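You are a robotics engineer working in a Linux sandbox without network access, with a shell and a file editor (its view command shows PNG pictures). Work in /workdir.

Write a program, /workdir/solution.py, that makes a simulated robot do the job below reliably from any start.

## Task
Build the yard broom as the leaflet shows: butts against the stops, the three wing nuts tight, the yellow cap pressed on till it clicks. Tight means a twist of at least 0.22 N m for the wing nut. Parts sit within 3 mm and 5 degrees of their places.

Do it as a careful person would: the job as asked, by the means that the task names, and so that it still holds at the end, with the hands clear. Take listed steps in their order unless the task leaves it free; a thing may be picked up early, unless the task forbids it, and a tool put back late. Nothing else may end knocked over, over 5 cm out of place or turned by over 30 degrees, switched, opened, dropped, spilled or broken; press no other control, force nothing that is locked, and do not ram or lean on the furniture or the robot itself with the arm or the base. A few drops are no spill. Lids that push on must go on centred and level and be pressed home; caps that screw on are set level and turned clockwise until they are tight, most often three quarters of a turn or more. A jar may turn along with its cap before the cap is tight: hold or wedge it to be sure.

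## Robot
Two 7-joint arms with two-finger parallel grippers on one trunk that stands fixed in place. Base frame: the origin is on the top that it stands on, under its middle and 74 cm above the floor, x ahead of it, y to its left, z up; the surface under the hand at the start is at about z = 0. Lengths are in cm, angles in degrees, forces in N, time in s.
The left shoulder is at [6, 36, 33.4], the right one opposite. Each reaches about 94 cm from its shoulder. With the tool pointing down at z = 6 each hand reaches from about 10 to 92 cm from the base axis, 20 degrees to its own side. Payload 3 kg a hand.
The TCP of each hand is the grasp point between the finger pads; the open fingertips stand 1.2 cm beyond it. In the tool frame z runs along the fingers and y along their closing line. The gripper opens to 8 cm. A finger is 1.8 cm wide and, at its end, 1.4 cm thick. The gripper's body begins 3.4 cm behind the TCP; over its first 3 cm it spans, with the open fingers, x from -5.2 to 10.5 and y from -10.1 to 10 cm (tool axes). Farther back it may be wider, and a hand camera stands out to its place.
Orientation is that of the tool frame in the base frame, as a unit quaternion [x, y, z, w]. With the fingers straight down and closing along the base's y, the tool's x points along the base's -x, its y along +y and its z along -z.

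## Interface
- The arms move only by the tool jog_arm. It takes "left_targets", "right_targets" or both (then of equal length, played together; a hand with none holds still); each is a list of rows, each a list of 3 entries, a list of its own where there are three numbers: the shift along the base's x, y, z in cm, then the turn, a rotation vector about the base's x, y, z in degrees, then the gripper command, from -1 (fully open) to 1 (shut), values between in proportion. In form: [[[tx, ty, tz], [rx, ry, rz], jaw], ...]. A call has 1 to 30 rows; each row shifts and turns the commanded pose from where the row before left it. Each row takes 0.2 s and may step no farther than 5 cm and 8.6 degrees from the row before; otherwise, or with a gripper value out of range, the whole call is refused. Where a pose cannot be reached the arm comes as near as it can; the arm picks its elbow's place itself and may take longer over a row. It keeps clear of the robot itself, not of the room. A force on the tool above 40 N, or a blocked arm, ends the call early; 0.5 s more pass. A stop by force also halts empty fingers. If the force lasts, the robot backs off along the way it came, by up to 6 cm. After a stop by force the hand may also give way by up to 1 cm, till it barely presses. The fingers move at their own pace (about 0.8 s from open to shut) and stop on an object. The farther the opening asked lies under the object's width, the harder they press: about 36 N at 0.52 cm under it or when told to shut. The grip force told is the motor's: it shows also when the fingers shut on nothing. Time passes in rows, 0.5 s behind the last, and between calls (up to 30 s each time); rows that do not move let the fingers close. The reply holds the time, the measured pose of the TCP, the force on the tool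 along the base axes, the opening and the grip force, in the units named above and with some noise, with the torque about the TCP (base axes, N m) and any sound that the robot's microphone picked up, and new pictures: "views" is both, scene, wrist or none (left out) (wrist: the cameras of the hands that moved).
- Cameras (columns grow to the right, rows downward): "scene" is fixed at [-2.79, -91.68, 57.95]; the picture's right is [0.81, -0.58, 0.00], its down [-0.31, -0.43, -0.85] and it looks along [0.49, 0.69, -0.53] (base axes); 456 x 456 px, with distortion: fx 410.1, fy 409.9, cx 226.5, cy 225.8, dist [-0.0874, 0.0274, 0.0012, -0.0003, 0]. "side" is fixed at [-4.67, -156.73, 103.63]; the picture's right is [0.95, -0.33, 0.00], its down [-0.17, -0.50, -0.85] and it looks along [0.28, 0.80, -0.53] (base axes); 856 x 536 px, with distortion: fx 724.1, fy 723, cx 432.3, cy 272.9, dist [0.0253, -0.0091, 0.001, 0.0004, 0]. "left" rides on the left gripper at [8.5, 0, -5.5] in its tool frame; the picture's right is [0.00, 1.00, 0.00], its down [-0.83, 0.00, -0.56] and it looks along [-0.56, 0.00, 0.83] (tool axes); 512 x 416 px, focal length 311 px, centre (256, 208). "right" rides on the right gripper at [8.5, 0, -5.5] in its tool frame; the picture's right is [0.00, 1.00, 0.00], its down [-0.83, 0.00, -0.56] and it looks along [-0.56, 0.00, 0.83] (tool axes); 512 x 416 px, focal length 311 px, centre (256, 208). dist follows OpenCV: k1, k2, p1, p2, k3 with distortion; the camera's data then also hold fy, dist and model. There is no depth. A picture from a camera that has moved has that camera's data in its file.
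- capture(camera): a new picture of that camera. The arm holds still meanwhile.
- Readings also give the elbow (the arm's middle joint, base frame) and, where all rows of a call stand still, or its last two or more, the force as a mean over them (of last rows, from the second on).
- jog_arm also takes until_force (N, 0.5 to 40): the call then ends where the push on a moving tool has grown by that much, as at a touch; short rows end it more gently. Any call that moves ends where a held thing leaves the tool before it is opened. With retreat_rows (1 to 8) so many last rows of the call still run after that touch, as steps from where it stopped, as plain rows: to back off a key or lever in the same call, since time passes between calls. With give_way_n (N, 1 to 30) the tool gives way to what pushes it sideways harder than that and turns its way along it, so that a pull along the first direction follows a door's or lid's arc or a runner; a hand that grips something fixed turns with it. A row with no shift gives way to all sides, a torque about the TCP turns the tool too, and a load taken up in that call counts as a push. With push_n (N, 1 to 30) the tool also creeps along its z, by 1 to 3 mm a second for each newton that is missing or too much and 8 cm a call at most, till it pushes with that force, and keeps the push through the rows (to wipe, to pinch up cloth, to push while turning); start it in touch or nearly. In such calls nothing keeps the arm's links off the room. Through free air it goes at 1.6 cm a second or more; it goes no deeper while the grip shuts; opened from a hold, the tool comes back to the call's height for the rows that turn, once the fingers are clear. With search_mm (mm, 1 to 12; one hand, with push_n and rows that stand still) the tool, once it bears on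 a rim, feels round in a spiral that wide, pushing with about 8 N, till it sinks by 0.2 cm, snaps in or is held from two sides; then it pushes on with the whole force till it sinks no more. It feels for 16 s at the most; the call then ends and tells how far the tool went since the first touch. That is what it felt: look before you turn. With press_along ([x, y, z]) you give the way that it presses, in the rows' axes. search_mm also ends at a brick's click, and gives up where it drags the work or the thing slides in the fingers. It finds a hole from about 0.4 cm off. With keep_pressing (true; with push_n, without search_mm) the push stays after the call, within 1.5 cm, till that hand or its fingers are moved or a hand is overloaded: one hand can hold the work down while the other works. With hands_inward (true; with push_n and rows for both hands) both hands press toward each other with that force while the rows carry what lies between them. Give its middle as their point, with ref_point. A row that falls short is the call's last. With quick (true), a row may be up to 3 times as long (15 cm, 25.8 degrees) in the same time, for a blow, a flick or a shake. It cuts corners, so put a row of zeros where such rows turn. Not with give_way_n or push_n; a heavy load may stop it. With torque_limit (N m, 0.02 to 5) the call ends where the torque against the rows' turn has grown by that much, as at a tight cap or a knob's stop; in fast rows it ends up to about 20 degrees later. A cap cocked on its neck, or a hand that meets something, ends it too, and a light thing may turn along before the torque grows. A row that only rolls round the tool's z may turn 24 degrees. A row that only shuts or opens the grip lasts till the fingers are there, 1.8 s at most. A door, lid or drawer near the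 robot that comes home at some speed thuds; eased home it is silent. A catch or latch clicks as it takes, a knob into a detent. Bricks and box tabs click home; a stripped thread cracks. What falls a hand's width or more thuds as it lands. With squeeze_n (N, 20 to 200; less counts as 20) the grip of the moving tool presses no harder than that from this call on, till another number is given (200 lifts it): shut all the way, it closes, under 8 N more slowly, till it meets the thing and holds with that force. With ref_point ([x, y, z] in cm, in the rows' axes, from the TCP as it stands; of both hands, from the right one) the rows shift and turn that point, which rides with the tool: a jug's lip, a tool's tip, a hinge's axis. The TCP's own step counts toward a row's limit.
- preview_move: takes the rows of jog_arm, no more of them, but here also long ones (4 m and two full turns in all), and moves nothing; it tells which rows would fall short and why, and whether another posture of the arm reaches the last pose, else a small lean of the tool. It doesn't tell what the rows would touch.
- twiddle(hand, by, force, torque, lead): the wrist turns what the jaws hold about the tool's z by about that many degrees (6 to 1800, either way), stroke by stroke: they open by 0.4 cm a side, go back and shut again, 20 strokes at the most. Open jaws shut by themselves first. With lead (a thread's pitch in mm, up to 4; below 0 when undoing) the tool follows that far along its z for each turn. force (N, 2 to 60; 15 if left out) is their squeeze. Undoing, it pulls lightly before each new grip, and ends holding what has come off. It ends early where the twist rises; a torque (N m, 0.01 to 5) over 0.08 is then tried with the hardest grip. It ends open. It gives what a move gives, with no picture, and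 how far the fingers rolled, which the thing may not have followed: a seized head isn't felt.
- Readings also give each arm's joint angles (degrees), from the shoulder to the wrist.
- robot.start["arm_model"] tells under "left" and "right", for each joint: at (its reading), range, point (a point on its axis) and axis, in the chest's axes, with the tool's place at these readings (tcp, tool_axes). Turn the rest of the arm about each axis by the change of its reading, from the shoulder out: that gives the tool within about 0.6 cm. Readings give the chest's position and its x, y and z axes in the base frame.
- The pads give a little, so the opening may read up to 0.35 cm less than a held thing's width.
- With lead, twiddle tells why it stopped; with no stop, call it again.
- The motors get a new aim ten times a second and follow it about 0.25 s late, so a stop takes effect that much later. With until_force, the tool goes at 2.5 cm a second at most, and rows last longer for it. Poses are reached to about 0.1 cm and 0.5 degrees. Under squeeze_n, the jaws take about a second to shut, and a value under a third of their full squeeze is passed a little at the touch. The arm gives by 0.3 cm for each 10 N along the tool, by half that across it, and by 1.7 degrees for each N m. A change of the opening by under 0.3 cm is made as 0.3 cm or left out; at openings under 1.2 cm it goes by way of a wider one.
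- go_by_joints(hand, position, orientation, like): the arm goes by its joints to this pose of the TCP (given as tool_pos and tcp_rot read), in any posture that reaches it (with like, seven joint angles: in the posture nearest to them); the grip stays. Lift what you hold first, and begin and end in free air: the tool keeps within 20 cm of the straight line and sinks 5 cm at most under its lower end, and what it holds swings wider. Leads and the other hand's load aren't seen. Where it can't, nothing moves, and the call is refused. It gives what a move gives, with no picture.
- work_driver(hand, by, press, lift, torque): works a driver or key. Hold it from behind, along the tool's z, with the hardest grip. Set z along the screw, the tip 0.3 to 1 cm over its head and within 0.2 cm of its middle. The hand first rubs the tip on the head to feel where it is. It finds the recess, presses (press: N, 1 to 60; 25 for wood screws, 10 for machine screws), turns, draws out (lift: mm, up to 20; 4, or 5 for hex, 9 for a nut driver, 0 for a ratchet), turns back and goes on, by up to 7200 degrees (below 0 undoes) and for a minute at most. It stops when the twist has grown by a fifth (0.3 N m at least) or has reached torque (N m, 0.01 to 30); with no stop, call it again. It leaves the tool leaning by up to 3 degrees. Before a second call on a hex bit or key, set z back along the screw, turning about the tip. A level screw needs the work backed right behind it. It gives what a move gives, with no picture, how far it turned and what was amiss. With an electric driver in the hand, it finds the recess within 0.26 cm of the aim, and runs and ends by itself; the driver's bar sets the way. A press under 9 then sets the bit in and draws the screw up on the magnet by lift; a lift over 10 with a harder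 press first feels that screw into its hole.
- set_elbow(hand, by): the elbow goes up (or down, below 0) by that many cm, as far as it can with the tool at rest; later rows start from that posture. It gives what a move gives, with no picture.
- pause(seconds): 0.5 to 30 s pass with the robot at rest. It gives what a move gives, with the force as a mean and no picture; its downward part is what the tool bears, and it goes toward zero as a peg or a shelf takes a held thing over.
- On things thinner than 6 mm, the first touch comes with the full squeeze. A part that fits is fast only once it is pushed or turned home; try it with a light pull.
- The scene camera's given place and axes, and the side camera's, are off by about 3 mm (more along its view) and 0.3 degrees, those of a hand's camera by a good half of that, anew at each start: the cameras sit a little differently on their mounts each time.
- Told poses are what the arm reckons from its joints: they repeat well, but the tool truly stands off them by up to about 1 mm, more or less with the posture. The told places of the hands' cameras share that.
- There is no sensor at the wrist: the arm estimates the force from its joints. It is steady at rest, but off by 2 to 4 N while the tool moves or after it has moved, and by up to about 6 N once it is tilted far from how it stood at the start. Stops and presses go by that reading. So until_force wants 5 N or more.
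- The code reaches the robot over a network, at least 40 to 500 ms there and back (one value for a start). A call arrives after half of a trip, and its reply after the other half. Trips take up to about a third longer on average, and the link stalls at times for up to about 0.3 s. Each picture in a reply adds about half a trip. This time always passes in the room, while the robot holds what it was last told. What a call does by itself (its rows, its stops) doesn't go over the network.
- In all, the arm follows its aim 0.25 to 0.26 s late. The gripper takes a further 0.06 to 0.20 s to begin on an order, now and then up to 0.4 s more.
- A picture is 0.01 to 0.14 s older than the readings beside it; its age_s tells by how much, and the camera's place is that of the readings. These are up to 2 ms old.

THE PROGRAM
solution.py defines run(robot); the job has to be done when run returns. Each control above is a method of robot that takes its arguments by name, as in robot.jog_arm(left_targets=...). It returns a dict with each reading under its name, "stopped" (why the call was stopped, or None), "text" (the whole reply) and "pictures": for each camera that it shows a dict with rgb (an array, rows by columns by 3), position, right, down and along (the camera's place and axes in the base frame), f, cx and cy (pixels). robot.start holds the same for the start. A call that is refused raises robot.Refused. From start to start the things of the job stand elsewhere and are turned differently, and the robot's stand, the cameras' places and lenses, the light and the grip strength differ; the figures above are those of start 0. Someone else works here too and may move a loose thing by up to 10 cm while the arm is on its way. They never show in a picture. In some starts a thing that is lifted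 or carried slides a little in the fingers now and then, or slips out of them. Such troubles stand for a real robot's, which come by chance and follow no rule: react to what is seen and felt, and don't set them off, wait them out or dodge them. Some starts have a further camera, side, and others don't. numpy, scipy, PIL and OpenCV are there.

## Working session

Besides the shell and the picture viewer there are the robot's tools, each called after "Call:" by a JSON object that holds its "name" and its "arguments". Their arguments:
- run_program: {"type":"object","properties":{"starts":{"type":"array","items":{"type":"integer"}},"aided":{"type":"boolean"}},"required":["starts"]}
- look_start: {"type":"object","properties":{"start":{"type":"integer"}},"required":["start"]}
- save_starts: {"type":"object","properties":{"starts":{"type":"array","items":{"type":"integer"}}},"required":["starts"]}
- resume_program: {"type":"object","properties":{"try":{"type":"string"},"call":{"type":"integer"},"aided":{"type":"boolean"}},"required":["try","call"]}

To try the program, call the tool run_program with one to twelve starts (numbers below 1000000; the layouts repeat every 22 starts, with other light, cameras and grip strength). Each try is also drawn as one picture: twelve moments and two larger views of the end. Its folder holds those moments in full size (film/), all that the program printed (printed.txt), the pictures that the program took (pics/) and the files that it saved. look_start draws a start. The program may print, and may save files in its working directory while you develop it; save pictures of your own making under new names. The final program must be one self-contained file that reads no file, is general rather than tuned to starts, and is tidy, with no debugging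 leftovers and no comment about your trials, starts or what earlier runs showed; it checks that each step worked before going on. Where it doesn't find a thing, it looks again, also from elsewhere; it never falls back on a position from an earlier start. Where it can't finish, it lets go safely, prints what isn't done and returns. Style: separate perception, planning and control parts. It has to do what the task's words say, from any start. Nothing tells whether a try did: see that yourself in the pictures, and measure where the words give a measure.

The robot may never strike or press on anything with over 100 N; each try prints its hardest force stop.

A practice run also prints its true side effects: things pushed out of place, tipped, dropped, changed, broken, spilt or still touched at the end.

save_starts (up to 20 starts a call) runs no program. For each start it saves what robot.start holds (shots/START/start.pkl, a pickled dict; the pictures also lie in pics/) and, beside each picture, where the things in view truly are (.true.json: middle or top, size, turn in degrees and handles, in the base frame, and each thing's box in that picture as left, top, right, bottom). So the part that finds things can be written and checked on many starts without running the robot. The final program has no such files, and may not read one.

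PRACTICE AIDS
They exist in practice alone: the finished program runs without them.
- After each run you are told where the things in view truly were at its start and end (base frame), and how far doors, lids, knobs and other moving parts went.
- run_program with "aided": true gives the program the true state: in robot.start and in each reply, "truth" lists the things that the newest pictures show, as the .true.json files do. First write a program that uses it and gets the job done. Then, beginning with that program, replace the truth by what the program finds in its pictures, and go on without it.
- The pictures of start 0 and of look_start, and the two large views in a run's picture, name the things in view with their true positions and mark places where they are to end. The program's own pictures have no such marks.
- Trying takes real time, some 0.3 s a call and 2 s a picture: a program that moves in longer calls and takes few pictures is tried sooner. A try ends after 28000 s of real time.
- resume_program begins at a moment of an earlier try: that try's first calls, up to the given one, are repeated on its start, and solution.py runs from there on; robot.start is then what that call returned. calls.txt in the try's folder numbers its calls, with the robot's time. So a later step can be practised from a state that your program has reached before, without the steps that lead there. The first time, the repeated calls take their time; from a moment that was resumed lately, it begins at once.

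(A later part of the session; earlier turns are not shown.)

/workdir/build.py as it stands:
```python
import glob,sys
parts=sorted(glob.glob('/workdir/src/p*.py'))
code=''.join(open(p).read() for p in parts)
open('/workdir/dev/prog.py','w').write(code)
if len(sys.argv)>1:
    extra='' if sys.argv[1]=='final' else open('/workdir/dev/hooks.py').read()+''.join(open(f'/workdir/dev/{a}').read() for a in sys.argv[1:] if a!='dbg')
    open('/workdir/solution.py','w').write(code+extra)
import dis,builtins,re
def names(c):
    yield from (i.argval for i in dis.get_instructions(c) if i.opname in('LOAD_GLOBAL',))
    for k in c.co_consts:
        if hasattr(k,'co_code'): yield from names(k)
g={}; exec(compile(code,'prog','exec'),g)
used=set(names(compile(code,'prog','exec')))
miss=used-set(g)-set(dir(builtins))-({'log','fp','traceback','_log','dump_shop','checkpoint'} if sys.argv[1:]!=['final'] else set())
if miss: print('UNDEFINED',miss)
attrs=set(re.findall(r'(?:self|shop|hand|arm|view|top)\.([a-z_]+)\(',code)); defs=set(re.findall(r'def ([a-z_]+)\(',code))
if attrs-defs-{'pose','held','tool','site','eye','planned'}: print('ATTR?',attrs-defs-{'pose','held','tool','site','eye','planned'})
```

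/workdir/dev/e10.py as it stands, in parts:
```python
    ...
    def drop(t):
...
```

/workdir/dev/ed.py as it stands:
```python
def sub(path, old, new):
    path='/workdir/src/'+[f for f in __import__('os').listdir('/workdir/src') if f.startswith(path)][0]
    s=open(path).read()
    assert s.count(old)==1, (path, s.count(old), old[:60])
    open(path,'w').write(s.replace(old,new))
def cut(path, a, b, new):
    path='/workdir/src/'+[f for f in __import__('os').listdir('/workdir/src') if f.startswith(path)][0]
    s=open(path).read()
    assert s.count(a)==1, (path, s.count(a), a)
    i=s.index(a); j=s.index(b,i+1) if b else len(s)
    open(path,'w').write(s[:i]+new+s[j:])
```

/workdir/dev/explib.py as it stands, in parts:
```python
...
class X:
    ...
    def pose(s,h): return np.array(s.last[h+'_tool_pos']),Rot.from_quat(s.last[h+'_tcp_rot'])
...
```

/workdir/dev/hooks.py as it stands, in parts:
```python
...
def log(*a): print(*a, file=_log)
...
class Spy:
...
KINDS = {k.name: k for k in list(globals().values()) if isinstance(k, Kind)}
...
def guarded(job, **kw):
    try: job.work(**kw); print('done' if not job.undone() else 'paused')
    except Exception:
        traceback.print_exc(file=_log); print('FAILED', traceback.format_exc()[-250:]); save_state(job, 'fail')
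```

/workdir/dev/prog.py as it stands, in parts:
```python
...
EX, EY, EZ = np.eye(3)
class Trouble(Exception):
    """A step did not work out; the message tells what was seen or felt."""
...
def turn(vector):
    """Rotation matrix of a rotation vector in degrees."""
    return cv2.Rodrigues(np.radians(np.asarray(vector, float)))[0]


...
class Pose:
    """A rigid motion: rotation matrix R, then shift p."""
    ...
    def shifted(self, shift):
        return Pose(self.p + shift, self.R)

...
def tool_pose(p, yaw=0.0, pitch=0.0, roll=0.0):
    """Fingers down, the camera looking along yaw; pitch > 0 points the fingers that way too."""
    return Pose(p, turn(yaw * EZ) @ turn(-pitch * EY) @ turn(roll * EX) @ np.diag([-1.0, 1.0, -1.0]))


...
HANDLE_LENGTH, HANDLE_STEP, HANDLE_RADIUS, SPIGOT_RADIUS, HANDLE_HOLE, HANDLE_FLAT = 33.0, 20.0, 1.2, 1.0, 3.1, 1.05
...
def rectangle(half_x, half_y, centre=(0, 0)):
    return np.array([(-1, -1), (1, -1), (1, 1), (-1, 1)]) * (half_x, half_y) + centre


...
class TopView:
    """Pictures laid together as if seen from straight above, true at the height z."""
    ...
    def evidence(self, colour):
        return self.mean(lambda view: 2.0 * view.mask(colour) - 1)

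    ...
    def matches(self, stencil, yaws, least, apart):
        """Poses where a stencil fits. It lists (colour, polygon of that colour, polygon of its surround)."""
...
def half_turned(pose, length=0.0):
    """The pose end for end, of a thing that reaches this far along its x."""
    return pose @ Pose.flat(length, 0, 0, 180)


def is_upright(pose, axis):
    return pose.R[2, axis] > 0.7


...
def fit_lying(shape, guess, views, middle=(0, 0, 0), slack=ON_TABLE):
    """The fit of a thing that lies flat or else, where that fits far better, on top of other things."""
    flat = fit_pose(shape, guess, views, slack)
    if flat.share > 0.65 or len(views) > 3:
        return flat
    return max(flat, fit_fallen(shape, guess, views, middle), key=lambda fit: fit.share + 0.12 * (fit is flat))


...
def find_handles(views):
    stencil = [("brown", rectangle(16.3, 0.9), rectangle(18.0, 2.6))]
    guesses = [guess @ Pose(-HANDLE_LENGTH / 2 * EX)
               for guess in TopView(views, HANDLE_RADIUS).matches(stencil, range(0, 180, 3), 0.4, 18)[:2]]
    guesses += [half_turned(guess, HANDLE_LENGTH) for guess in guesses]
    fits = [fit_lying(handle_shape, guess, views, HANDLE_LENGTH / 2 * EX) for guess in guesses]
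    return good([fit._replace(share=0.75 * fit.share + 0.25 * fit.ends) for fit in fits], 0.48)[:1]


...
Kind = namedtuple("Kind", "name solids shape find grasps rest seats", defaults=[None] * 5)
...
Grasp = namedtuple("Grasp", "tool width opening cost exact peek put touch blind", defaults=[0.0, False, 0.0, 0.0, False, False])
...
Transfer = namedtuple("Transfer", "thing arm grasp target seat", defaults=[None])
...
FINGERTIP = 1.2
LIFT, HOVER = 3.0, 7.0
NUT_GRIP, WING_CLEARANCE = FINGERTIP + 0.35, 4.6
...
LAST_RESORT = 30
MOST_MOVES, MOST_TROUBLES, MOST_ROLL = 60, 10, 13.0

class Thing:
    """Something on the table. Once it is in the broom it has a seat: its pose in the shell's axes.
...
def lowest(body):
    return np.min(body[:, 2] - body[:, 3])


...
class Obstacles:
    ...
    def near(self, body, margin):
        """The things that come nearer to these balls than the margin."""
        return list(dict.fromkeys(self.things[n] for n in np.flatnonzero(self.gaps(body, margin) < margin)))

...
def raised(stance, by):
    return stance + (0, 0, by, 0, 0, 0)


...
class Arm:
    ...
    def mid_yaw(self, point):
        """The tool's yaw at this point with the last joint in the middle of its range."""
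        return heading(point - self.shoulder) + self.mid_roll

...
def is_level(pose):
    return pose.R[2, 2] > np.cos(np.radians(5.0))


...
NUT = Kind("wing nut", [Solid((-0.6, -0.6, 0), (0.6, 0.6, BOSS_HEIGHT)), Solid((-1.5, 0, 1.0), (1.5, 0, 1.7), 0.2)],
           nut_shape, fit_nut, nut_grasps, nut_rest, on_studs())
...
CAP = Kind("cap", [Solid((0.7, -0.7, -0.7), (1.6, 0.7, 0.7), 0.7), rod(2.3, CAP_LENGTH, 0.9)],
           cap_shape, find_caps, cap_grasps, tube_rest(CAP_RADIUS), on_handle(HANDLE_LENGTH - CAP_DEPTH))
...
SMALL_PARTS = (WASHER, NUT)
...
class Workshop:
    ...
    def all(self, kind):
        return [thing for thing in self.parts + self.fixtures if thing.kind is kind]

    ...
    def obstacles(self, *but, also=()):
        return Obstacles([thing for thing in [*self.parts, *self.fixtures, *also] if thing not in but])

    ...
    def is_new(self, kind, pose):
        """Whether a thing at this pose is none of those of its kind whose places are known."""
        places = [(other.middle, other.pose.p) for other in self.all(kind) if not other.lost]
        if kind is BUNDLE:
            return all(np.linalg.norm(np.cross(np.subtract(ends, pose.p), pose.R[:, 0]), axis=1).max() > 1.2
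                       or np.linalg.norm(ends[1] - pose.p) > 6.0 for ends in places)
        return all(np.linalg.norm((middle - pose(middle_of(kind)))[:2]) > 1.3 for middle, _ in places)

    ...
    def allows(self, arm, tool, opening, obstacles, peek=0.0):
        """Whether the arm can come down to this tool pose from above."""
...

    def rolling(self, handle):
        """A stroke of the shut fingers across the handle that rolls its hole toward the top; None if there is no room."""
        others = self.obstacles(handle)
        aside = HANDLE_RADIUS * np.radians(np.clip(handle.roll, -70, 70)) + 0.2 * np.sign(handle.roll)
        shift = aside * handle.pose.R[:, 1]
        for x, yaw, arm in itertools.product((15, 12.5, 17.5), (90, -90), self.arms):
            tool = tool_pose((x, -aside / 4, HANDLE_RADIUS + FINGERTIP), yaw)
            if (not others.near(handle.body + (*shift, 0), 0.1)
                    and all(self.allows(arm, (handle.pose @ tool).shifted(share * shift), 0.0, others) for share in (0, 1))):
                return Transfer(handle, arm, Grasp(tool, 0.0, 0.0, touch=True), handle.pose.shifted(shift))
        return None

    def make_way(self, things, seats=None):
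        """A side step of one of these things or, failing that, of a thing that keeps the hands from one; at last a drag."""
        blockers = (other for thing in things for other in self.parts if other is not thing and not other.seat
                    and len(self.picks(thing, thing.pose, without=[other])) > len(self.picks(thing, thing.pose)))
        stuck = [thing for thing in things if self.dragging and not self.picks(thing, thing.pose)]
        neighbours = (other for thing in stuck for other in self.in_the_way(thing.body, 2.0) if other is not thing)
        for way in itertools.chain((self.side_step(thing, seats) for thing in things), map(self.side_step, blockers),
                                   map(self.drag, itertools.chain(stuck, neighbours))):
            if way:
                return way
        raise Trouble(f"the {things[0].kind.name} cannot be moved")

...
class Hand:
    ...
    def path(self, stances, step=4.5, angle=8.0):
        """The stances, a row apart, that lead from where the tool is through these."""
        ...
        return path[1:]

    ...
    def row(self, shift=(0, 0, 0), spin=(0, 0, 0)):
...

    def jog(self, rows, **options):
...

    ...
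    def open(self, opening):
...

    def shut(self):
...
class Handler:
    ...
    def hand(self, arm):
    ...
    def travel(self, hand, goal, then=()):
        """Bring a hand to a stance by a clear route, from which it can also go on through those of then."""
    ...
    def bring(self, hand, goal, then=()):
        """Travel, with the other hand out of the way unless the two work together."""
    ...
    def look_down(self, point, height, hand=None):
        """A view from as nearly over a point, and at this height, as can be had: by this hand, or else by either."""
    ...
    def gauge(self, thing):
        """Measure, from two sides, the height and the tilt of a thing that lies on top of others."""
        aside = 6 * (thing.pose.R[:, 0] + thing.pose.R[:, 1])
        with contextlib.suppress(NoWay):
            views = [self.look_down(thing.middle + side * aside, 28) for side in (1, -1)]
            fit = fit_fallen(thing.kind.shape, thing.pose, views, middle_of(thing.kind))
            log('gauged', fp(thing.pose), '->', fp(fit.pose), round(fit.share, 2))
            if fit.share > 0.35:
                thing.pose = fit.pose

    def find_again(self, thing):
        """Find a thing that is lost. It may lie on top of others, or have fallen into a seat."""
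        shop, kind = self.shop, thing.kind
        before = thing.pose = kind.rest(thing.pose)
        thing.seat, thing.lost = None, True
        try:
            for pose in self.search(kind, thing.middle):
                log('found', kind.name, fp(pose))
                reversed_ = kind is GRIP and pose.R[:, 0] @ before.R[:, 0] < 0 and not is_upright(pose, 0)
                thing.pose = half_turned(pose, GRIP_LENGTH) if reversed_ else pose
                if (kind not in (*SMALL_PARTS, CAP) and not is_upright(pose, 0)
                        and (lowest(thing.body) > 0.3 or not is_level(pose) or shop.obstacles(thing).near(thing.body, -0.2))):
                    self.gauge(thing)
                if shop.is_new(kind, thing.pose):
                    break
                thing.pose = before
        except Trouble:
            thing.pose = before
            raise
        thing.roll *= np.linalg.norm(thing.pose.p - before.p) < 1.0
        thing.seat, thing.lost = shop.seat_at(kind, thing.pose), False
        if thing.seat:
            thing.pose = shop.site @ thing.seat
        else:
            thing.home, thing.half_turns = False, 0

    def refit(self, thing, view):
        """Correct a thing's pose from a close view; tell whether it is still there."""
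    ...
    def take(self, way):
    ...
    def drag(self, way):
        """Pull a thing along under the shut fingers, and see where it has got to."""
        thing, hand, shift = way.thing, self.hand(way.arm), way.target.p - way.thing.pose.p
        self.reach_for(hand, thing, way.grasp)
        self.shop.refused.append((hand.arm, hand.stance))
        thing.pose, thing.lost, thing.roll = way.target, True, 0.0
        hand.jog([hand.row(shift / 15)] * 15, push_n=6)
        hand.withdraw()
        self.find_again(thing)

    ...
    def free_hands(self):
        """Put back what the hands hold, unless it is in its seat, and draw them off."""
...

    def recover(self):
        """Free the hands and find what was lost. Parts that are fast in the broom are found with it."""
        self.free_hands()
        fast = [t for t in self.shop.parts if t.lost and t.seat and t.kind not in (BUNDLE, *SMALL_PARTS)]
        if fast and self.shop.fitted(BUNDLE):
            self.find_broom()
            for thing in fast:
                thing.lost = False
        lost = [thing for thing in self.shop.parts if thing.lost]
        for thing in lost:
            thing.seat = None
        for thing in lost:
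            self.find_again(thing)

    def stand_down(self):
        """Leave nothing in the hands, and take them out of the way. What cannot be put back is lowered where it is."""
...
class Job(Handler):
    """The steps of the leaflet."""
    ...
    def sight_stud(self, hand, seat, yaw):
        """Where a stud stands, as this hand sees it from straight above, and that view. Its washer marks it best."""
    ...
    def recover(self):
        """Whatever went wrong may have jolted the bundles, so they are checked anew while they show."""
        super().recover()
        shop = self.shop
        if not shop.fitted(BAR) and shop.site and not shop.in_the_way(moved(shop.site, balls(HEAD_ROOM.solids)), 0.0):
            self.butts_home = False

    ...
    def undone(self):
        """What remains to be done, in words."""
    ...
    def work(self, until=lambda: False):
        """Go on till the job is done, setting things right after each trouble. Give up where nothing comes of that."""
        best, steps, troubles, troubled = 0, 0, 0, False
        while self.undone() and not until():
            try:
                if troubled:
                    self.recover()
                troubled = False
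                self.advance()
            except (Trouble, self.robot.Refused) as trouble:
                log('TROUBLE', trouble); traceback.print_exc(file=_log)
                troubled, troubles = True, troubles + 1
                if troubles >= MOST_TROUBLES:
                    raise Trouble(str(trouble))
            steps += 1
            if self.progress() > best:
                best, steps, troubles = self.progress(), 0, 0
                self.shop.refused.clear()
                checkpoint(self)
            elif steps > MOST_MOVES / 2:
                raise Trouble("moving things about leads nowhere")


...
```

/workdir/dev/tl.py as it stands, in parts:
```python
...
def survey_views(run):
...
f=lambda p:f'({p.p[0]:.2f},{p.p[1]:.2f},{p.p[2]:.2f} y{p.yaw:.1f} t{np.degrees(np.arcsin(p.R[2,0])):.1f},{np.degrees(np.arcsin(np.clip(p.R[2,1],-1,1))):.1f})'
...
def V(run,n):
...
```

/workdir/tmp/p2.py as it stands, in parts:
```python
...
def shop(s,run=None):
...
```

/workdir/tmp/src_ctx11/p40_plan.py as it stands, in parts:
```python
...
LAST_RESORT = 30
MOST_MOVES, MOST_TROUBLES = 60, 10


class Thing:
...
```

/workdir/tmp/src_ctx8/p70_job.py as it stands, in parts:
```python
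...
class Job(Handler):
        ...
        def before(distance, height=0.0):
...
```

```bash
cd /workdir && sed -n 246,304p runs/044_start86/log.txt | cut -c1-170; cat dev/show.py; cat dev/tl.py
```

```text
NEXT grip left aside [ 58.52  23.32   9.   -15.    26.     0.  ] [ 26.91  71.68   3.79  30.   -48.     0.  ] (19.42,67.36,1.31 y30.0 t16.0,14.4)
  #47 128.7 L9 [55.42 24.11 15.31] [-14.8  26.1  -0.6] F[-0.3  0.4 -0.7] Mz0.11 w5.0 e-0   
  #48 129.7 L1 [55.42 24.1  15.31] [-15.   26.1  -0.5] F[-0.4  0.3 -0.5] Mz0.11 w5.0 e-0 {'views': 'wrist'}  
refit grip (58.52,23.32,0.00 y0.0 t90.0,0.0) -> (58.37,23.38,-0.00 y0.0 t90.0,0.0) 0.86 0.56
  #49 131.2 L2 [56.93 23.66 11.69] [-14.8  26.    0.1] F[-0.1 -1.4  1.8] Mz0.14 w5.0 e0   
  #50 133.8 L9 [58.24 23.36  8.96] [-14.7  26.   -0. ] F[-0.5 -0.2  0.7] Mz0.14 w5.0 e1 {'until_force': 8.0}  
  #51 135.7 L1 [58.24 23.35  8.98] [-14.7  26.   -0. ] F[-0.4 -0.5  1. ] Mz0.14 w2.99 e1   
width 2.99 expected 2.94
  #52 137.3 L4 [56.49 23.8  15.58] [-14.7  26.   -0. ] F[ 1.   0.3 -1.3] Mz0.17 w2.99 e-1   
  #54 143.3 L23 [29.32 73.1   9.47] [ 29.9 -47.9   0.2] F[ 1.7 -1.6  2.8] Mz-0.03 w2.99 e-12   
  #55 145.3 go_by_joints L0 [29.27 73.1   9.48] [ 29.8 -48.    0.4] F[-0.6 -0.4  0.2] Mz-0.07 w2.99 e-2 {'hand': 'left', 'position': [29.32, 73.1, 9.47], 'orientation': [
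  #56 146.7 L3 [26.87 71.67  5.32] [ 30.3 -47.8   0.2] F[-1.2 -1.   3.3] Mz0.19 w2.99 e-3   
  #57 149.1 L8 [26.9  71.69  3.92] [ 29.9 -48.3  -0.2] F[-0.7  0.2  7.7] Mz0.14 w2.99 e-3 {'until_force': 6.0}  
  #58 150.3 L1 [26.87 71.58  3.79] [ 30.3 -48.    0.2] F[-1.1  0.9  3. ] Mz0.21 w5.0 e-3   
  #59 151.9 L4 [31.28 74.24  8.43] [ 30.2 -48.    0. ] F[ 0.1 -1.6  3.2] Mz0.05 w5.0 e-3   
  #60 153.1 L1 [31.27 74.25  8.41] [ 30.3 -48.    0.2] F[ 0.  -1.6  3.1] Mz0.05 w5.0 e-3 {'views': 'wrist'}  
refit grip (19.42,67.36,1.47 y30.0 t0.0,0.0) -> (18.67,67.62,1.47 y30.0 t0.0,0.0) 0.78 1.0
NEXT handle left aside [37.19 26.87  1.49  3.55 -0.    0.  ] [29.11 66.21  1.58 63.55 -0.    0.  ] (21.98,51.88,1.28 y63.5 t0.0,0.0)
  #62 157.6 L12 [37.07 26.84  8.56] [ 3.3  0.3 -0. ] F[-1.6  0.6  1.8] Mz0.11 w4.0 e-0   
  #63 159.3 go_by_joints L0 [37.11 26.84  8.54] [ 3.3  0.3 -0.1] F[-2.   0.6  2.1] Mz0.13 w4.0 e-0 {'hand': 'left', 'position': [37.07, 26.84, 8.56], 'orientation': [-0.0
  #64 160.4 L1 [37.11 26.85  8.54] [ 3.3  0.3 -0.1] F[-1.8  0.7  1.9] Mz0.12 w4.0 e-0 {'views': 'wrist'}  
refit handle (21.22,25.88,1.19 y3.5 t0.0,0.0) -> (21.22,25.88,1.19 y3.5 t0.0,0.0) 0.0 0.0
TROUBLE the handle is not where it was
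Traceback (most recent call last):
  File "solution.py", line 2945, in work
    self.advance()
    ~~~~~~~~~~~~^^
  File "solution.py", line 2913, in advance
    return fit(way) if way.seat else self.transfer(way)
                                     ~~~~~~~~~~~~~^^^^^
  File "solution.py", line 2389, in transfer
    self.set_down(self.take(way), way.target, way.thing.kind.rest(way.target))
                  ~~~~~~~~~^^^^^
  File "solution.py", line 2325, in take
    self.seize(hand, thing, grasp)
    ~~~~~~~~~~^^^^^^^^^^^^^^^^^^^^
  File "solution.py", line 2317, in seize
    self.reach_for(hand, thing, grasp)
    ~~~~~~~~~~~~~~^^^^^^^^^^^^^^^^^^^^
  File "solution.py", line 2289, in reach_for
    self.confirm(thing, view)
    ~~~~~~~~~~~~^^^^^^^^^^^^^
  File "solution.py", line 2280, in confirm
    raise Trouble(f"the {thing.kind.name} is not where it was")
<run_path>.Trouble: the handle is not where it was
  #65 161.5 L1 [37.11 26.85  8.54] [ 3.3  0.3 -0.1] F[-1.8  0.6  1.8] Mz0.13 w4.0 e-0   
  #66 162.8 L1 [37.11 26.85  8.53] [ 3.3  0.3 -0.1] F[-1.9  0.6  1.8] Mz0.12 w5.18 e-0   
  #67 164.4 L4 [37.02 26.86 15.59] [ 3.3  0.3 -0.1] F[ 1.4 -0.4 -0.2] Mz-0.01 w5.18 e-4   
  #68 165.4 R1 [ 26.43 -60.55  41.92] [-50.2  -0.    0. ] F[ 0.1 -0.1 -1. ] Mz0.25 w7.99 e3   
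  #69 166.4 R1 [ 26.43 -60.55  41.92] [-50.2  -0.    0. ] F[ 0.1 -0.1 -1. ] Mz0.25 w7.99 e3   
  #71 169.1 L6 [45.16 27.29 27.89] [  3.3 -20.2   0.4] F[-0.4  0.1  0.9] Mz0.07 w7.99 e-1   
  #72 170.2 L1 [45.16 27.28 27.89] [  3.4 -20.    0.3] F[-0.4  0.3  1. ] Mz0.09 w7.99 e-1 {'views': 'wrist'}  
found handle (52.16,32.75,1.20 y87.1 t0.0,0.0)
  #74 173.8 L9 [53.37 57.34 19.86] [  3.2 -19.8  -0.1] F[-0.3 -1.4  1.7] Mz0.0 w7.99 e-0   
  #75 174.8 L1 [53.38 57.3  19.87] [  3.2 -19.8  -0.1] F[-0.3 -1.6  1.7] Mz0.0 w7.99 e-0 {'views': 'wrist'}  
  #77 177.6 L6 [64.76 44.69 19.96] [  3.4 -20.3   0.1] F[-0.3  1.   2. ] Mz-0.06 w7.99 e1   
  #78 178.6 L1 [64.76 44.69 19.96] [  3.4 -20.3   0.1] F[-0.4  1.   2.1] Mz-0.04 w7.99 e1 {'views': 'wrist'}  
gauged (52.16,32.75,1.20 y87.1 t0.0,0.0) -> (51.97,33.87,2.14 y88.0 t-0.4,0.0) 0.31
NEXT shell left IN [ 31.01  43.75   2.01  26.11 -10.     0.  ] [ 39.83  28.49   2.02 -86.   -10.     0.  ] (40.00,26.00,0.00 y94.0 t0.0,0.0)
import sys; sys.path.insert(0,'/workdir/dev')
from tl import *
ims=[]
for n in sys.argv[2:]:
    im=raw(V(sys.argv[1],int(n))).copy(); cv2.putText(im,n,(5,20),0,0.7,(255,255,0),2); ims.append(im)
mont(ims,min(len(ims),3 if len(ims)!=4 else 2))
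import sys; sys.path.insert(0,'/workdir/dev')
from prog import *
import prog, pickle, glob, time
from vis import L, mont
np.set_printoptions(precision=3,suppress=True,linewidth=200)
def draw(view,items,sc=1,box=None,gain=1.0):
    im=np.clip(view.rgb*gain,0,255).astype(np.uint8)
    im[view.clear==0]//=2
    if sc!=1: im=cv2.resize(im,None,fx=sc,fy=sc,interpolation=cv2.INTER_CUBIC)
    for k,(shape,pose) in enumerate(items):
        pts=gather(shape(pose.inv()(view.eye.p)))[0]
        for u,v in view.project(pose(pts)):
            if abs(u)<3000 and abs(v)<3000:
                if sc>1: cv2.circle(im,(int((u+.5)*sc),int((v+.5)*sc)),1,[(255,0,0),(0,255,0),(255,0,255)][k%3],-1)
                elif 0<=u<511 and 0<=v<415: im[int(v+.5),int(u+.5)]=[(255,0,0),(0,255,0),(255,0,255)][k%3]
    if box is not None:
        b=[max(int(x*sc),0) for x in box]; im=im[b[1]:b[3],b[0]:b[2]]
    return im
def around(view,p,r): 
    u,v=view.project(p); u=np.clip(u,r,512-r); v=np.clip(v,r,416-r); return (u-r,v-r,u+r,v+r)
def survey_views(run):
    Ps=[L(run,f'sv{k}') for k in range(8)]; cams={h:Camera() for h in('left','right')}
    for h in cams: calibrate(cams[h],[P for P in Ps if P['hand']==h],8.0)
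    return [View(P,cams[P['hand']],8.0) for P in Ps]
RUNS=[f'005_start{s}' for s in (1,2,3,6,7,10,12,16)]
f=lambda p:f'({p.p[0]:.2f},{p.p[1]:.2f},{p.p[2]:.2f} y{p.yaw:.1f} t{np.degrees(np.arcsin(p.R[2,0])):.1f},{np.degrees(np.arcsin(np.clip(p.R[2,1],-1,1))):.1f})'
_c={}
def closeup(name,run='004_start0'):
    P=L(run,name); h=P['hand']
    if (run,h) not in _c:
        c=Camera(); calibrate(c,[pickle.load(open(f'/workdir/shots/{run.split("start")[1]}/start.pkl','rb'))['pictures'][h]],8.0); _c[run,h]=c
    return View(P,_c[run,h],P['width'])
def V(run,n):
    run=sorted(glob.glob(f'/workdir/runs/{run}*'))[0]; P=pickle.load(open(f'{run}/v{n:04d}.pkl','rb'))
    c=Camera(); c.offset=Pose(*P['offset']); c.gains=P['gains']; v=View(P,c,P['width']); v.truth=P.get('truth'); return v
def raw(v,gain=1.0): return np.clip(v.rgb*gain,0,255).astype(np.uint8)
```

```bash
cd /workdir && python3 build.py final >/dev/null; python3 dev/show.py 044_start86 72 75 78
```

```text
(no output)
```

View /workdir/tmp/m.png

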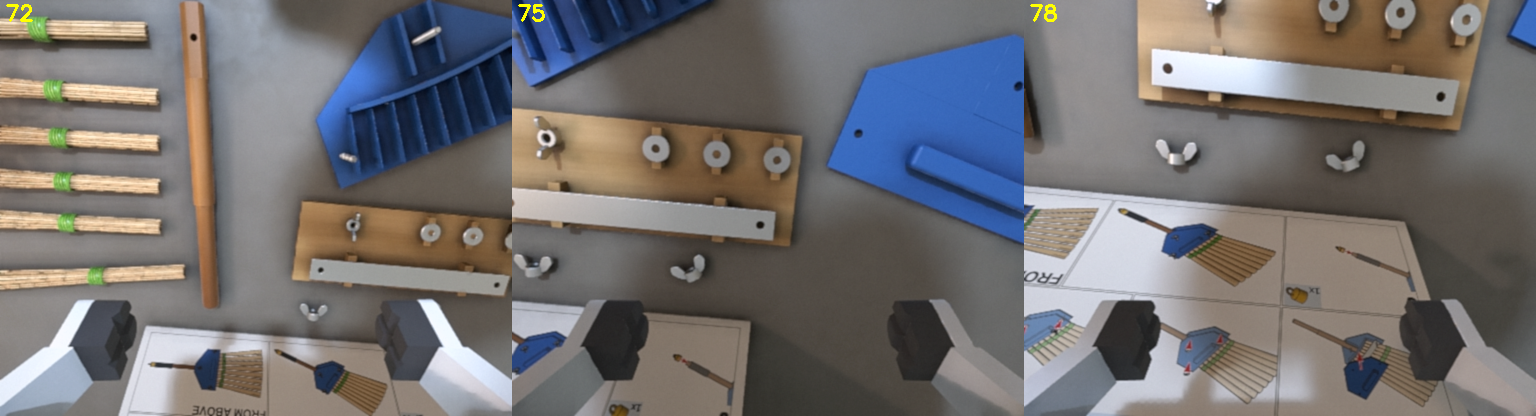

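```bash
cd /workdir && cat > tmp/t86.py <<'E'
import sys; sys.path.insert(0,'/workdir/dev')
from tl import *
v=V('044_start86',72); views=[v]
stencil = [("brown", rectangle(16.3, 0.9), rectangle(18.0, 2.6))]
ms=TopView(views, HANDLE_RADIUS).matches(stencil, range(0, 180, 3), 0.2, 18)
print([f(m) for m in ms])
for g in ms[:4]:
    g=g@Pose(-HANDLE_LENGTH/2*EX)
    for gg in (g,half_turned(g,HANDLE_LENGTH)):
        fit=fit_lying(handle_shape,gg,views,HANDLE_LENGTH/2*EX); print(f(fit.pose),round(fit.share,2),round(fit.ends,2))
t=TopView(views,HANDLE_RADIUS); e=t.evidence('brown')
cv2.imwrite('tmp/m.png',np.uint8(np.clip((e+1)/2 if e.min()<0 else e,0,1)*255))
E
python3 tmp/t86.py; grep -n "class TopView" -A48 src/p30*.py; grep -n "brown" src/p20*.py
```

```text
['(46.48,21.65,1.20 y6.0 t0.0,0.0)', '(52.88,49.65,1.20 y90.0 t0.0,0.0)', '(28.48,20.45,1.20 y3.0 t0.0,0.0)', '(64.48,22.85,1.20 y3.0 t0.0,0.0)', '(52.48,-2.75,1.20 y171.0 t0.0,0.0)']
(30.57,20.44,1.20 y4.5 t0.0,0.0) 0.77 0.2
(59.64,22.58,2.38 y-177.1 t5.7,0.2) 0.6 0.43
(52.16,32.75,1.20 y87.1 t0.0,0.0) 0.52 1.0
(53.36,65.69,1.20 y-91.5 t0.0,0.0) 0.52 1.0
(13.77,19.57,4.02 y5.0 t3.1,-0.1) 0.69 0.25
(44.94,21.54,1.20 y-175.8 t0.0,0.0) 0.86 0.0
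(48.00,21.98,1.20 y4.8 t0.0,0.0) 0.23 0.0
(81.05,24.14,1.20 y-176.0 t0.0,0.0) 0.36 0.0
14:class TopView:
15-    """Pictures laid together as if seen from straight above, true at the height z."""
16-
17-    def __init__(self, views, z, step=0.4):
18-        corners = np.vstack([view.on_level([(0, 0), (511, 0), (0, 415), (511, 415)], 0.0) for view in views])
19-        low, high = np.clip([corners[:, :2].min(0), corners[:, :2].max(0)], *TABLE)
20-        xs, ys = (np.arange(a, b + 2 * step, step) for a, b in zip(low, high))
21-        self.views, self.step = views, step
22-        self.points = np.stack(np.meshgrid(xs, ys, [z]), -1)[:, :, 0]
23-        self.pixels = [view.project(self.points) for view in views]
24-        self.shown = np.array([view.shows(pixels) for view, pixels in zip(views, self.pixels)])
25-
26-    def mean(self, image_of):
27-        """Per cell, the mean over the views that show it; zero where none does."""
28-        values = [view.sample(np.float32(image_of(view)), pixels) for view, pixels in zip(self.views, self.pixels)]
29-        return np.float32((values * self.shown).sum(0) / np.maximum(self.shown.sum(0), 1))
30-
31-    def evidence(self, colour):
32-        return self.mean(lambda view: 2.0 * view.mask(colour) - 1)
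33-
34-    def peaks(self, scores, least, apart, most=16):
35-        """The cells with the highest scores, best first, none closer to another than apart."""
36-        scores, found = scores.copy(), []
37-        while scores.max() > least and len(found) < most:
38-            cell = np.unravel_index(np.argmax(scores), scores.shape)
39-            found.append(cell)
40-            scores[np.linalg.norm(self.points - self.points[cell], axis=-1) < apart] = -1
41-        return found
42-
43-    def matches(self, stencil, yaws, least, apart):
44-        """Poses where a stencil fits. It lists (colour, polygon of that colour, polygon of its surround)."""
45-        size = int(max(np.linalg.norm(outer, axis=1).max() for _, _, outer in stencil) / self.step) + 1
46-        maps = [self.evidence(colour) for colour, _, _ in stencil]
47-        best, best_yaw = np.full((2, *maps[0].shape), -1.0)
48-        for yaw in yaws:
49-            scores, to_cells = 0, turn(yaw * EZ)[:2, :2].T / self.step
50-            for evidence, (_, *polygons) in zip(maps, stencil):
51-                inner, outer = (cv2.fillPoly(np.zeros((2 * size + 1, 2 * size + 1), np.float32),
52-                                             [np.int32(16 * (corners @ to_cells + size))], 1.0, shift=4)
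53-                                for corners in polygons)
54-                ring = outer * (1 - inner)
55-                kernel = (inner / inner.sum() - ring / ring.sum()) / (2 * len(stencil))
56-                scores = scores + cv2.filter2D(evidence, -1, kernel, borderType=cv2.BORDER_CONSTANT)
57-            best_yaw[scores > best] = yaw
58-            best = np.maximum(best, scores)
59-        return [Pose(self.points[cell], turn(best_yaw[cell] * EZ)) for cell in self.peaks(best, least, apart)]
60-
61-
62-def good(fits, share):
98:                "brown": lambda: (red - blue > 0.42) & (red - green > 0.23),
```

View /workdir/tmp/m.png

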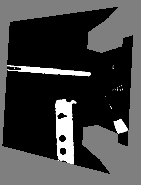

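```bash
cd /workdir && grep -h "^gauged" runs/04*/log.txt | awk '{print $NF}' | sort -n | tr '\n' ' '; echo; grep -B1 -H "^gauged" runs/04*/log.txt | grep "gauged" | awk '$NF<0.55' | cut -c1-150
cat > tmp/t86b.py <<'E'
import sys; sys.path.insert(0,'/workdir/dev')
from tl import *
import os
stencil = [("brown", rectangle(16.3, 0.9), rectangle(18.0, 2.6))]
def go(name,views):
    t=TopView(views, HANDLE_RADIUS); sc=[]
    pk=t.peaks
    def peaks(scores,*a,**k):
        c=pk(scores,*a,**k); sc.extend(scores[x] for x in c); return c
    t.peaks=peaks
    ms=t.matches(stencil, range(0, 180, 3), 0.3, 18)
    out=[]
    for g,s in zip(ms[:3],sc):
        g=g@Pose(-HANDLE_LENGTH/2*EX)
        fits=[fit_lying(handle_shape,gg,views,HANDLE_LENGTH/2*EX) for gg in (g,half_turned(g,HANDLE_LENGTH))]
        b=max(fits,key=lambda x:.75*x.share+.25*x.ends); out.append(f'{s:.2f}/{b.share:.2f}/{b.ends:.2f}@{b.pose(16.5*EX)[:2].round()}')
    print(name,*out)
go('86',[V('044_start86',72)])
for r in sorted(glob.glob('runs/04[134]*_start*'))[::2]:
    if os.path.exists(r+'/sv7.pkl'):
        vs=survey_views(os.path.basename(r)); go(r,vs)
E
timeout 550 python3 tmp/t86b.py
```

```text
0.31 0.39 0.39 0.41 0.42 0.44 0.46 0.47 0.47 0.48 0.5 0.51 0.55 0.56 0.56 0.57 0.58 0.58 0.59 0.61 0.61 0.61 0.63 0.63 0.63 0.65 0.65 0.66 0.67 0.67 0.68 0.68 0.69 0.69 0.69 0.69 0.69 0.69 0.7 0.71 0.72 0.73 0.73 0.73 0.73 0.74 0.74 0.74 0.74 0.74 0.75 0.75 0.75 0.75 0.75 0.75 0.75 0.75 0.75 0.76 0.76 0.76 0.76 0.77 0.77 0.77 0.77 0.77 0.77 0.77 0.77 0.78 0.78 0.78 0.78 0.78 0.78 0.78 0.79 0.79 0.79 0.79 0.79 0.8 0.8 0.8 0.8 0.8 0.8 0.81 0.81 0.81 0.81 0.81 0.81 0.82 0.82 0.82 0.83 0.83 0.83 0.83 0.83 0.84 0.84 0.85 0.85 0.85 0.85 0.86 0.86 0.86 0.86 0.87 0.88 0.88 0.9 0.9 0.9 0.91 0.93 0.96 0.96 0.96 0.96 0.97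 
runs/040_start39/log.txt:gauged (51.70,19.27,0.90 y-80.1 t1.0,0.0) -> (51.84,18.84,1.86 y-81.2 t1.8,0.1) 0.47
runs/040_start39/log.txt:gauged (39.03,16.23,0.90 y-78.9 t1.0,0.0) -> (38.55,15.94,1.47 y-78.7 t9.2,-0.0) 0.42
runs/040_start39/log.txt:gauged (51.72,19.24,0.90 y-79.7 t1.0,0.0) -> (51.73,18.75,2.04 y-81.1 t1.8,0.1) 0.46
runs/040_start39/log.txt:gauged (41.46,14.82,3.09 y-80.1 t5.8,-0.1) -> (41.12,15.42,1.43 y-79.4 t5.3,-0.1) 0.5
runs/040_start39/log.txt:gauged (41.39,14.87,2.55 y-80.4 t3.6,-0.0) -> (41.01,15.59,1.19 y-79.5 t4.7,-0.1) 0.48
runs/040_start39/log.txt:gauged (39.44,14.75,3.69 y-82.9 t2.3,0.1) -> (39.40,15.03,3.15 y-83.3 t6.8,0.1) 0.51
runs/040_start41/log.txt:gauged (1.38,21.86,3.06 y12.5 t1.2,-0.0) -> (3.16,23.18,0.82 y11.9 t1.8,0.1) 0.44
runs/040_start41/log.txt:gauged (44.86,31.63,0.92 y-168.7 t5.1,0.4) -> (44.36,32.35,0.25 y-167.0 t3.0,0.3) 0.39
runs/040_start43/log.txt:gauged (34.44,14.28,3.18 y-98.0 t5.4,-0.1) -> (33.74,14.40,3.27 y-97.7 t12.4,-0.1) 0.41
runs/042_start57/log.txt:gauged (39.09,16.07,0.89 y-96.8 t1.0,-0.0) -> (38.87,15.47,2.92 y-95.2 t-3.3,-0.0) 0.47
runs/042_start57/log.txt:gauged (41.35,15.10,0.89 y-101.8 t1.0,-0.0) -> (41.38,14.74,1.67 y-102.0 t1.8,0.0) 0.39
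runs/044_start86/log.txt:gauged (52.16,32.75,1.20 y87.1 t0.0,0.0) -> (51.97,33.87,2.14 y88.0 t-0.4,0.0) 0.31
86 0.76/0.77/0.20@[47. 22.] 0.41/0.52/1.00@[53. 49.] 0.37/0.86/0.00@[28. 20.]
runs/041_start0 0.83/0.87/0.61@[ 38. -13.] 0.37/0.44/0.04@[ 22. -13.] 0.34/0.32/0.08@[ 55. -14.]
runs/041_start19 0.78/0.66/0.70@[28. 19.] 0.33/0.27/0.02@[46. 22.]
runs/043_start58 0.82/0.84/0.86@[38. 18.] 0.35/0.46/0.01@[22. 18.] 0.34/0.30/0.04@[54. 18.]
runs/043_start60 0.82/0.85/0.51@[39. 26.] 0.38/0.32/0.07@[55. 25.] 0.34/0.46/0.17@[22. 27.]
runs/043_start62 0.82/0.92/0.67@[38. 27.] 0.38/0.34/0.08@[55. 27.] 0.34/0.45/0.19@[ 42. -19.]
runs/043_start64 0.76/0.62/0.60@[38. 27.] 0.36/0.24/0.07@[55. 28.] 0.32/0.35/0.04@[20. 26.]
runs/043_start69 0.85/0.85/0.70@[27. 18.] 0.38/0.32/0.00@[46. 18.] 0.32/0.56/0.00@[11. 18.]
runs/043_start73 0.86/0.65/0.78@[38. -3.] 0.38/0.28/0.10@[55. -3.] 0.36/0.31/0.06@[22. -3.]
runs/044_start66 0.80/0.91/0.78@[ 39. -14.] 0.36/0.50/0.03@[ 22. -14.] 0.33/0.32/0.06@[ 56. -14.]
runs/044_start80 0.83/0.91/0.75@[38. 18.] 0.36/0.49/0.11@[22. 18.] 0.35/0.31/0.01@[54. 18.]
runs/044_start82 0.79/0.74/0.81@[39. 26.] 0.35/0.29/0.07@[56. 25.] 0.32/0.40/0.06@[22. 26.]
runs/044_start84 0.84/0.95/0.71@[38. 26.] 0.40/0.34/0.09@[56. 27.] 0.32/0.44/0.16@[ 42. -20.]
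runs/044_start86 0.78/0.81/0.78@[38. 27.] 0.36/0.29/0.07@[55. 28.] 0.31/0.43/0.01@[21. 26.]
runs/044_start91 0.83/0.93/0.52@[27. 18.] 0.39/0.36/0.02@[45. 18.] 0.30/0.63/0.03@[10. 18.]
```

```bash
cd /workdir && cat > tmp/ed1.py <<'E'
import sys; sys.path.insert(0,'/workdir/dev')
from ed import *
sub('p30','range(0, 180, 3), 0.4, 18)[:2]]','range(0, 180, 3), 0.45, 18)[:1]]')
sub('p60','''        """Measure, from two sides, the height and the tilt of a thing that lies on top of others."""''','''        """Measure, from two sides, the height and the tilt of a thing that lies on top of others; tell whether it is there."""''')
sub('p60','''            if fit.share > 0.35:
                thing.pose = fit.pose

''','''            if fit.share < 0.35:
                return False
            thing.pose = fit.pose
        return True

''')
sub('p60','''                if (kind not in (*SMALL_PARTS, CAP) and not is_upright(pose, 0)
                        and (lowest(thing.body) > 0.3 or not is_level(pose) or shop.obstacles(thing).near(thing.body, -0.2))):
                    self.gauge(thing)
                if shop.is_new(kind, thing.pose):
                    break
''','''                on_top = (kind not in (*SMALL_PARTS, CAP) and not is_upright(pose, 0)
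                          and (lowest(thing.body) > 0.3 or not is_level(pose) or shop.obstacles(thing).near(thing.body, -0.2)))
                if (not on_top or self.gauge(thing)) and shop.is_new(kind, thing.pose):
                    break
''')
sub('p60','thing.roll *= np.linalg.norm(thing.pose.p - before.p) < 1.0','thing.roll *= np.linalg.norm(thing.pose.p - before.p) < 3.0')
cut('p40','    def rolling(self, handle):','    def make_way(','''    def rolling(self, handle):
        """A stroke of the shut fingers across the handle that rolls it on to its next flat side; None if there is no room."""
        others = self.obstacles(handle)
        for yaw, x, aside, arm in itertools.product((0, 180, 90, -90), (14, 11.5, 17), (QUARTER_ROLL, -QUARTER_ROLL), self.arms):
            tool, shift = tool_pose((x, -aside / 4, HANDLE_RADIUS + FINGERTIP), yaw), aside * handle.pose.R[:, 1]
            if (not any(others.near(handle.body + (*share * shift, 0), 0.1) for share in (0.3, 0.6))
                    and all(self.allows(arm, (handle.pose @ tool).shifted(share * shift), 0.0, others) for share in (0, 1))):
                return Transfer(handle, arm, Grasp(tool, 0.0, 0.0, touch=True), handle.pose.shifted(shift))
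        return None

''')
sub('p40','MOST_MOVES, MOST_TROUBLES, MOST_ROLL = 60, 10, 13.0','''MOST_MOVES, MOST_TROUBLES = 60, 10
# The angle by which the handle's hole may be off the top, and the stroke that rolls the handle a quarter turn.
MOST_ROLL, QUARTER_ROLL = 18.0, 3.8''')
sub('p60','''        hand.jog([hand.row(shift / 15)] * 15, push_n=6)''','''        hand.jog([hand.row()] * 3 + [hand.row(shift / 18)] * 18, push_n=6)''')
sub('p60','''    def recover(self):
        """Free the hands and find what was lost. Parts that are fast in the broom are found with it."""
        self.free_hands()
''','''    def check_table(self):
        """See whether the larger loose parts lie where they are thought to."""
        for thing in self.shop.parts:
            if not (thing.seat or thing.lost or thing.kind in SMALL_PARTS):
                with contextlib.suppress(NoWay):
                    thing.lost = not self.refit(thing, self.look_down(thing.middle, 28))

    def recover(self, thorough):
        """Free the hands and find what was lost. Parts that are fast in the broom are found with it."""
        self.free_hands()
        if thorough:
            self.check_table()
''')
sub('p70','''    def recover(self):''','''    def recover(self, thorough):''')
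sub('p70','super().recover()','super().recover(thorough)')
sub('p70','self.recover()\n','self.recover(troubles == 4)\n')
E
python3 tmp/ed1.py && python3 build.py final; grep -n "recover(" -r dev/*.py src | grep -v prog.py; ls dev; cat dev/nonut.py
```

```text
UNDEFINED {'fp', 'traceback', 'dump_shop', '_log', 'log', 'checkpoint'}
src/p70_job.py:475:    def recover(self, thorough):
src/p70_job.py:477:        super().recover(thorough)
src/p70_job.py:503:                    self.recover(troubles == 4)
src/p60_handle.py:321:    def recover(self, thorough):
__pycache__
ba.py
ba2.py
ba3.py
ba4.py
ba5.py
ba_shell.py
ck.py
corr0.pkl
e1.py
e10.py
e2.py
e3.py
e4.py
e5.py
e6.py
e7.py
e8.py
e9.py
ed.py
explib.py
full.py
hooks.py
last.py
lg.sh
mosaic.py
nonut.py
prog.py
refits.py
roll.py
show.py
stock.py
t.py
tl.py
tr.py
vis.py
x1.py
x2.py
_run = run
MOST_TROUBLES = 6
def _fit_nut(self, way):
    nut = way.thing
    self.shop.fixtures.append(Thing(Kind("spare", NUT.solids), nut.pose))
    nut.seat, nut.home = way.seat, True
    nut.pose = self.shop.site @ nut.seat
    log('SKIPPED NUT')
def _turn_tight(self, hand, nut):
    if not getattr(self, 'peeked', 0) > 2:
        self.peeked = getattr(self, 'peeked', 0) + 1
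        middle, hand.opening = hand.arm.mid_yaw(nut.pose.p), WING_CLEARANCE
        spot, view = self.sight_stud(hand, nut.seat, middle + 45)
        stance = np.r_[spot, nut.seat.p[2] + NUT_GRIP, middle + 60, 0, 0]
        self.travel(hand, raised(stance, LIFT + 1), [stance, stance - (0, 0, 0, 150, 0, 0)])
    return 0
Job.fit_nut, Job.turn_tight = _fit_nut, _turn_tight
def run(robot):
    job, t0 = Job(Spy(robot)), time.time()
    guarded(job, until=lambda: time.time() - t0 > 60 * 50)
    try: job.stand_down()
    except Exception: traceback.print_exc(file=_log); print('STAND DOWN FAILED')
    if job.undone(): print(job.undone())
    log('END', job.undone(), 'cpu', round(time.process_time()), 'wall min', round((time.time() - t0) / 60))
```

```bash
cd /workdir && cat > dev/drop.py <<'E'
_run = run
MOST_TROUBLES = 6
_dropped, _rng = set(), None
def _drop(self, way):
    if way.thing.kind.name in _dropped: return
    hand = self.take(way)
    _dropped.add(way.thing.kind.name)
    for _ in range(30):
        local = np.array([_rng.uniform(-15, 7), _rng.uniform(-13, 13), 0]); p = self.shop.site(local)
        try:
            self.bring(hand, np.r_[p[:2], 10.5, hand.arm.mid_yaw(p), 0, 0]); break
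        except NoWay: pass
    log('DROP', way.thing.kind.name, local, p)
    load = hand.load
    hand.open(3.0); hand.shut(); hand.load = load
    raise Trouble('test drop')
_fw = Job.fit_washer
def _fit_washer(self, way):
    _drop(self, way); _fw(self, way)
def _fit_nut(self, way):
    _drop(self, way)
    nut = way.thing
    self.shop.fixtures.append(Thing(Kind("spare", NUT.solids), nut.pose))
    KINDS['spare'] = self.shop.fixtures[-1].kind
    nut.seat, nut.home = way.seat, True
    nut.pose = self.shop.site @ nut.seat
    log('SKIPPED NUT')
def _turn_tight(self, hand, nut):
    if not getattr(self, 'peeked', 0) > 2:
        self.peeked = getattr(self, 'peeked', 0) + 1
        middle, hand.opening = hand.arm.mid_yaw(nut.pose.p), WING_CLEARANCE
        spot, view = self.sight_stud(hand, nut.seat, middle + 45)
        stance = np.r_[spot, nut.seat.p[2] + NUT_GRIP, middle + 60, 0, 0]
        self.travel(hand, raised(stance, LIFT + 1), [stance, stance - (0, 0, 0, 150, 0, 0)])
    return 0
Job.fit_nut, Job.turn_tight, Job.fit_washer = _fit_nut, _turn_tight, _fit_washer
def run(robot):
    global _rng
    _rng = np.random.default_rng(int(np.asarray(robot.start['pictures']['left']['rgb']).sum()))
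    job, t0 = Job(Spy(robot)), time.time()
    guarded(job, until=lambda: time.time() - t0 > 60 * 65)
    try: job.stand_down()
    except Exception: traceback.print_exc(file=_log); print('STAND DOWN FAILED')
    if job.undone(): print(job.undone())
    log('END', job.undone(), 'cpu', round(time.process_time()), 'wall min', round((time.time() - t0) / 60))
E
python3 build.py drop.py
```

```text
(no output)
```

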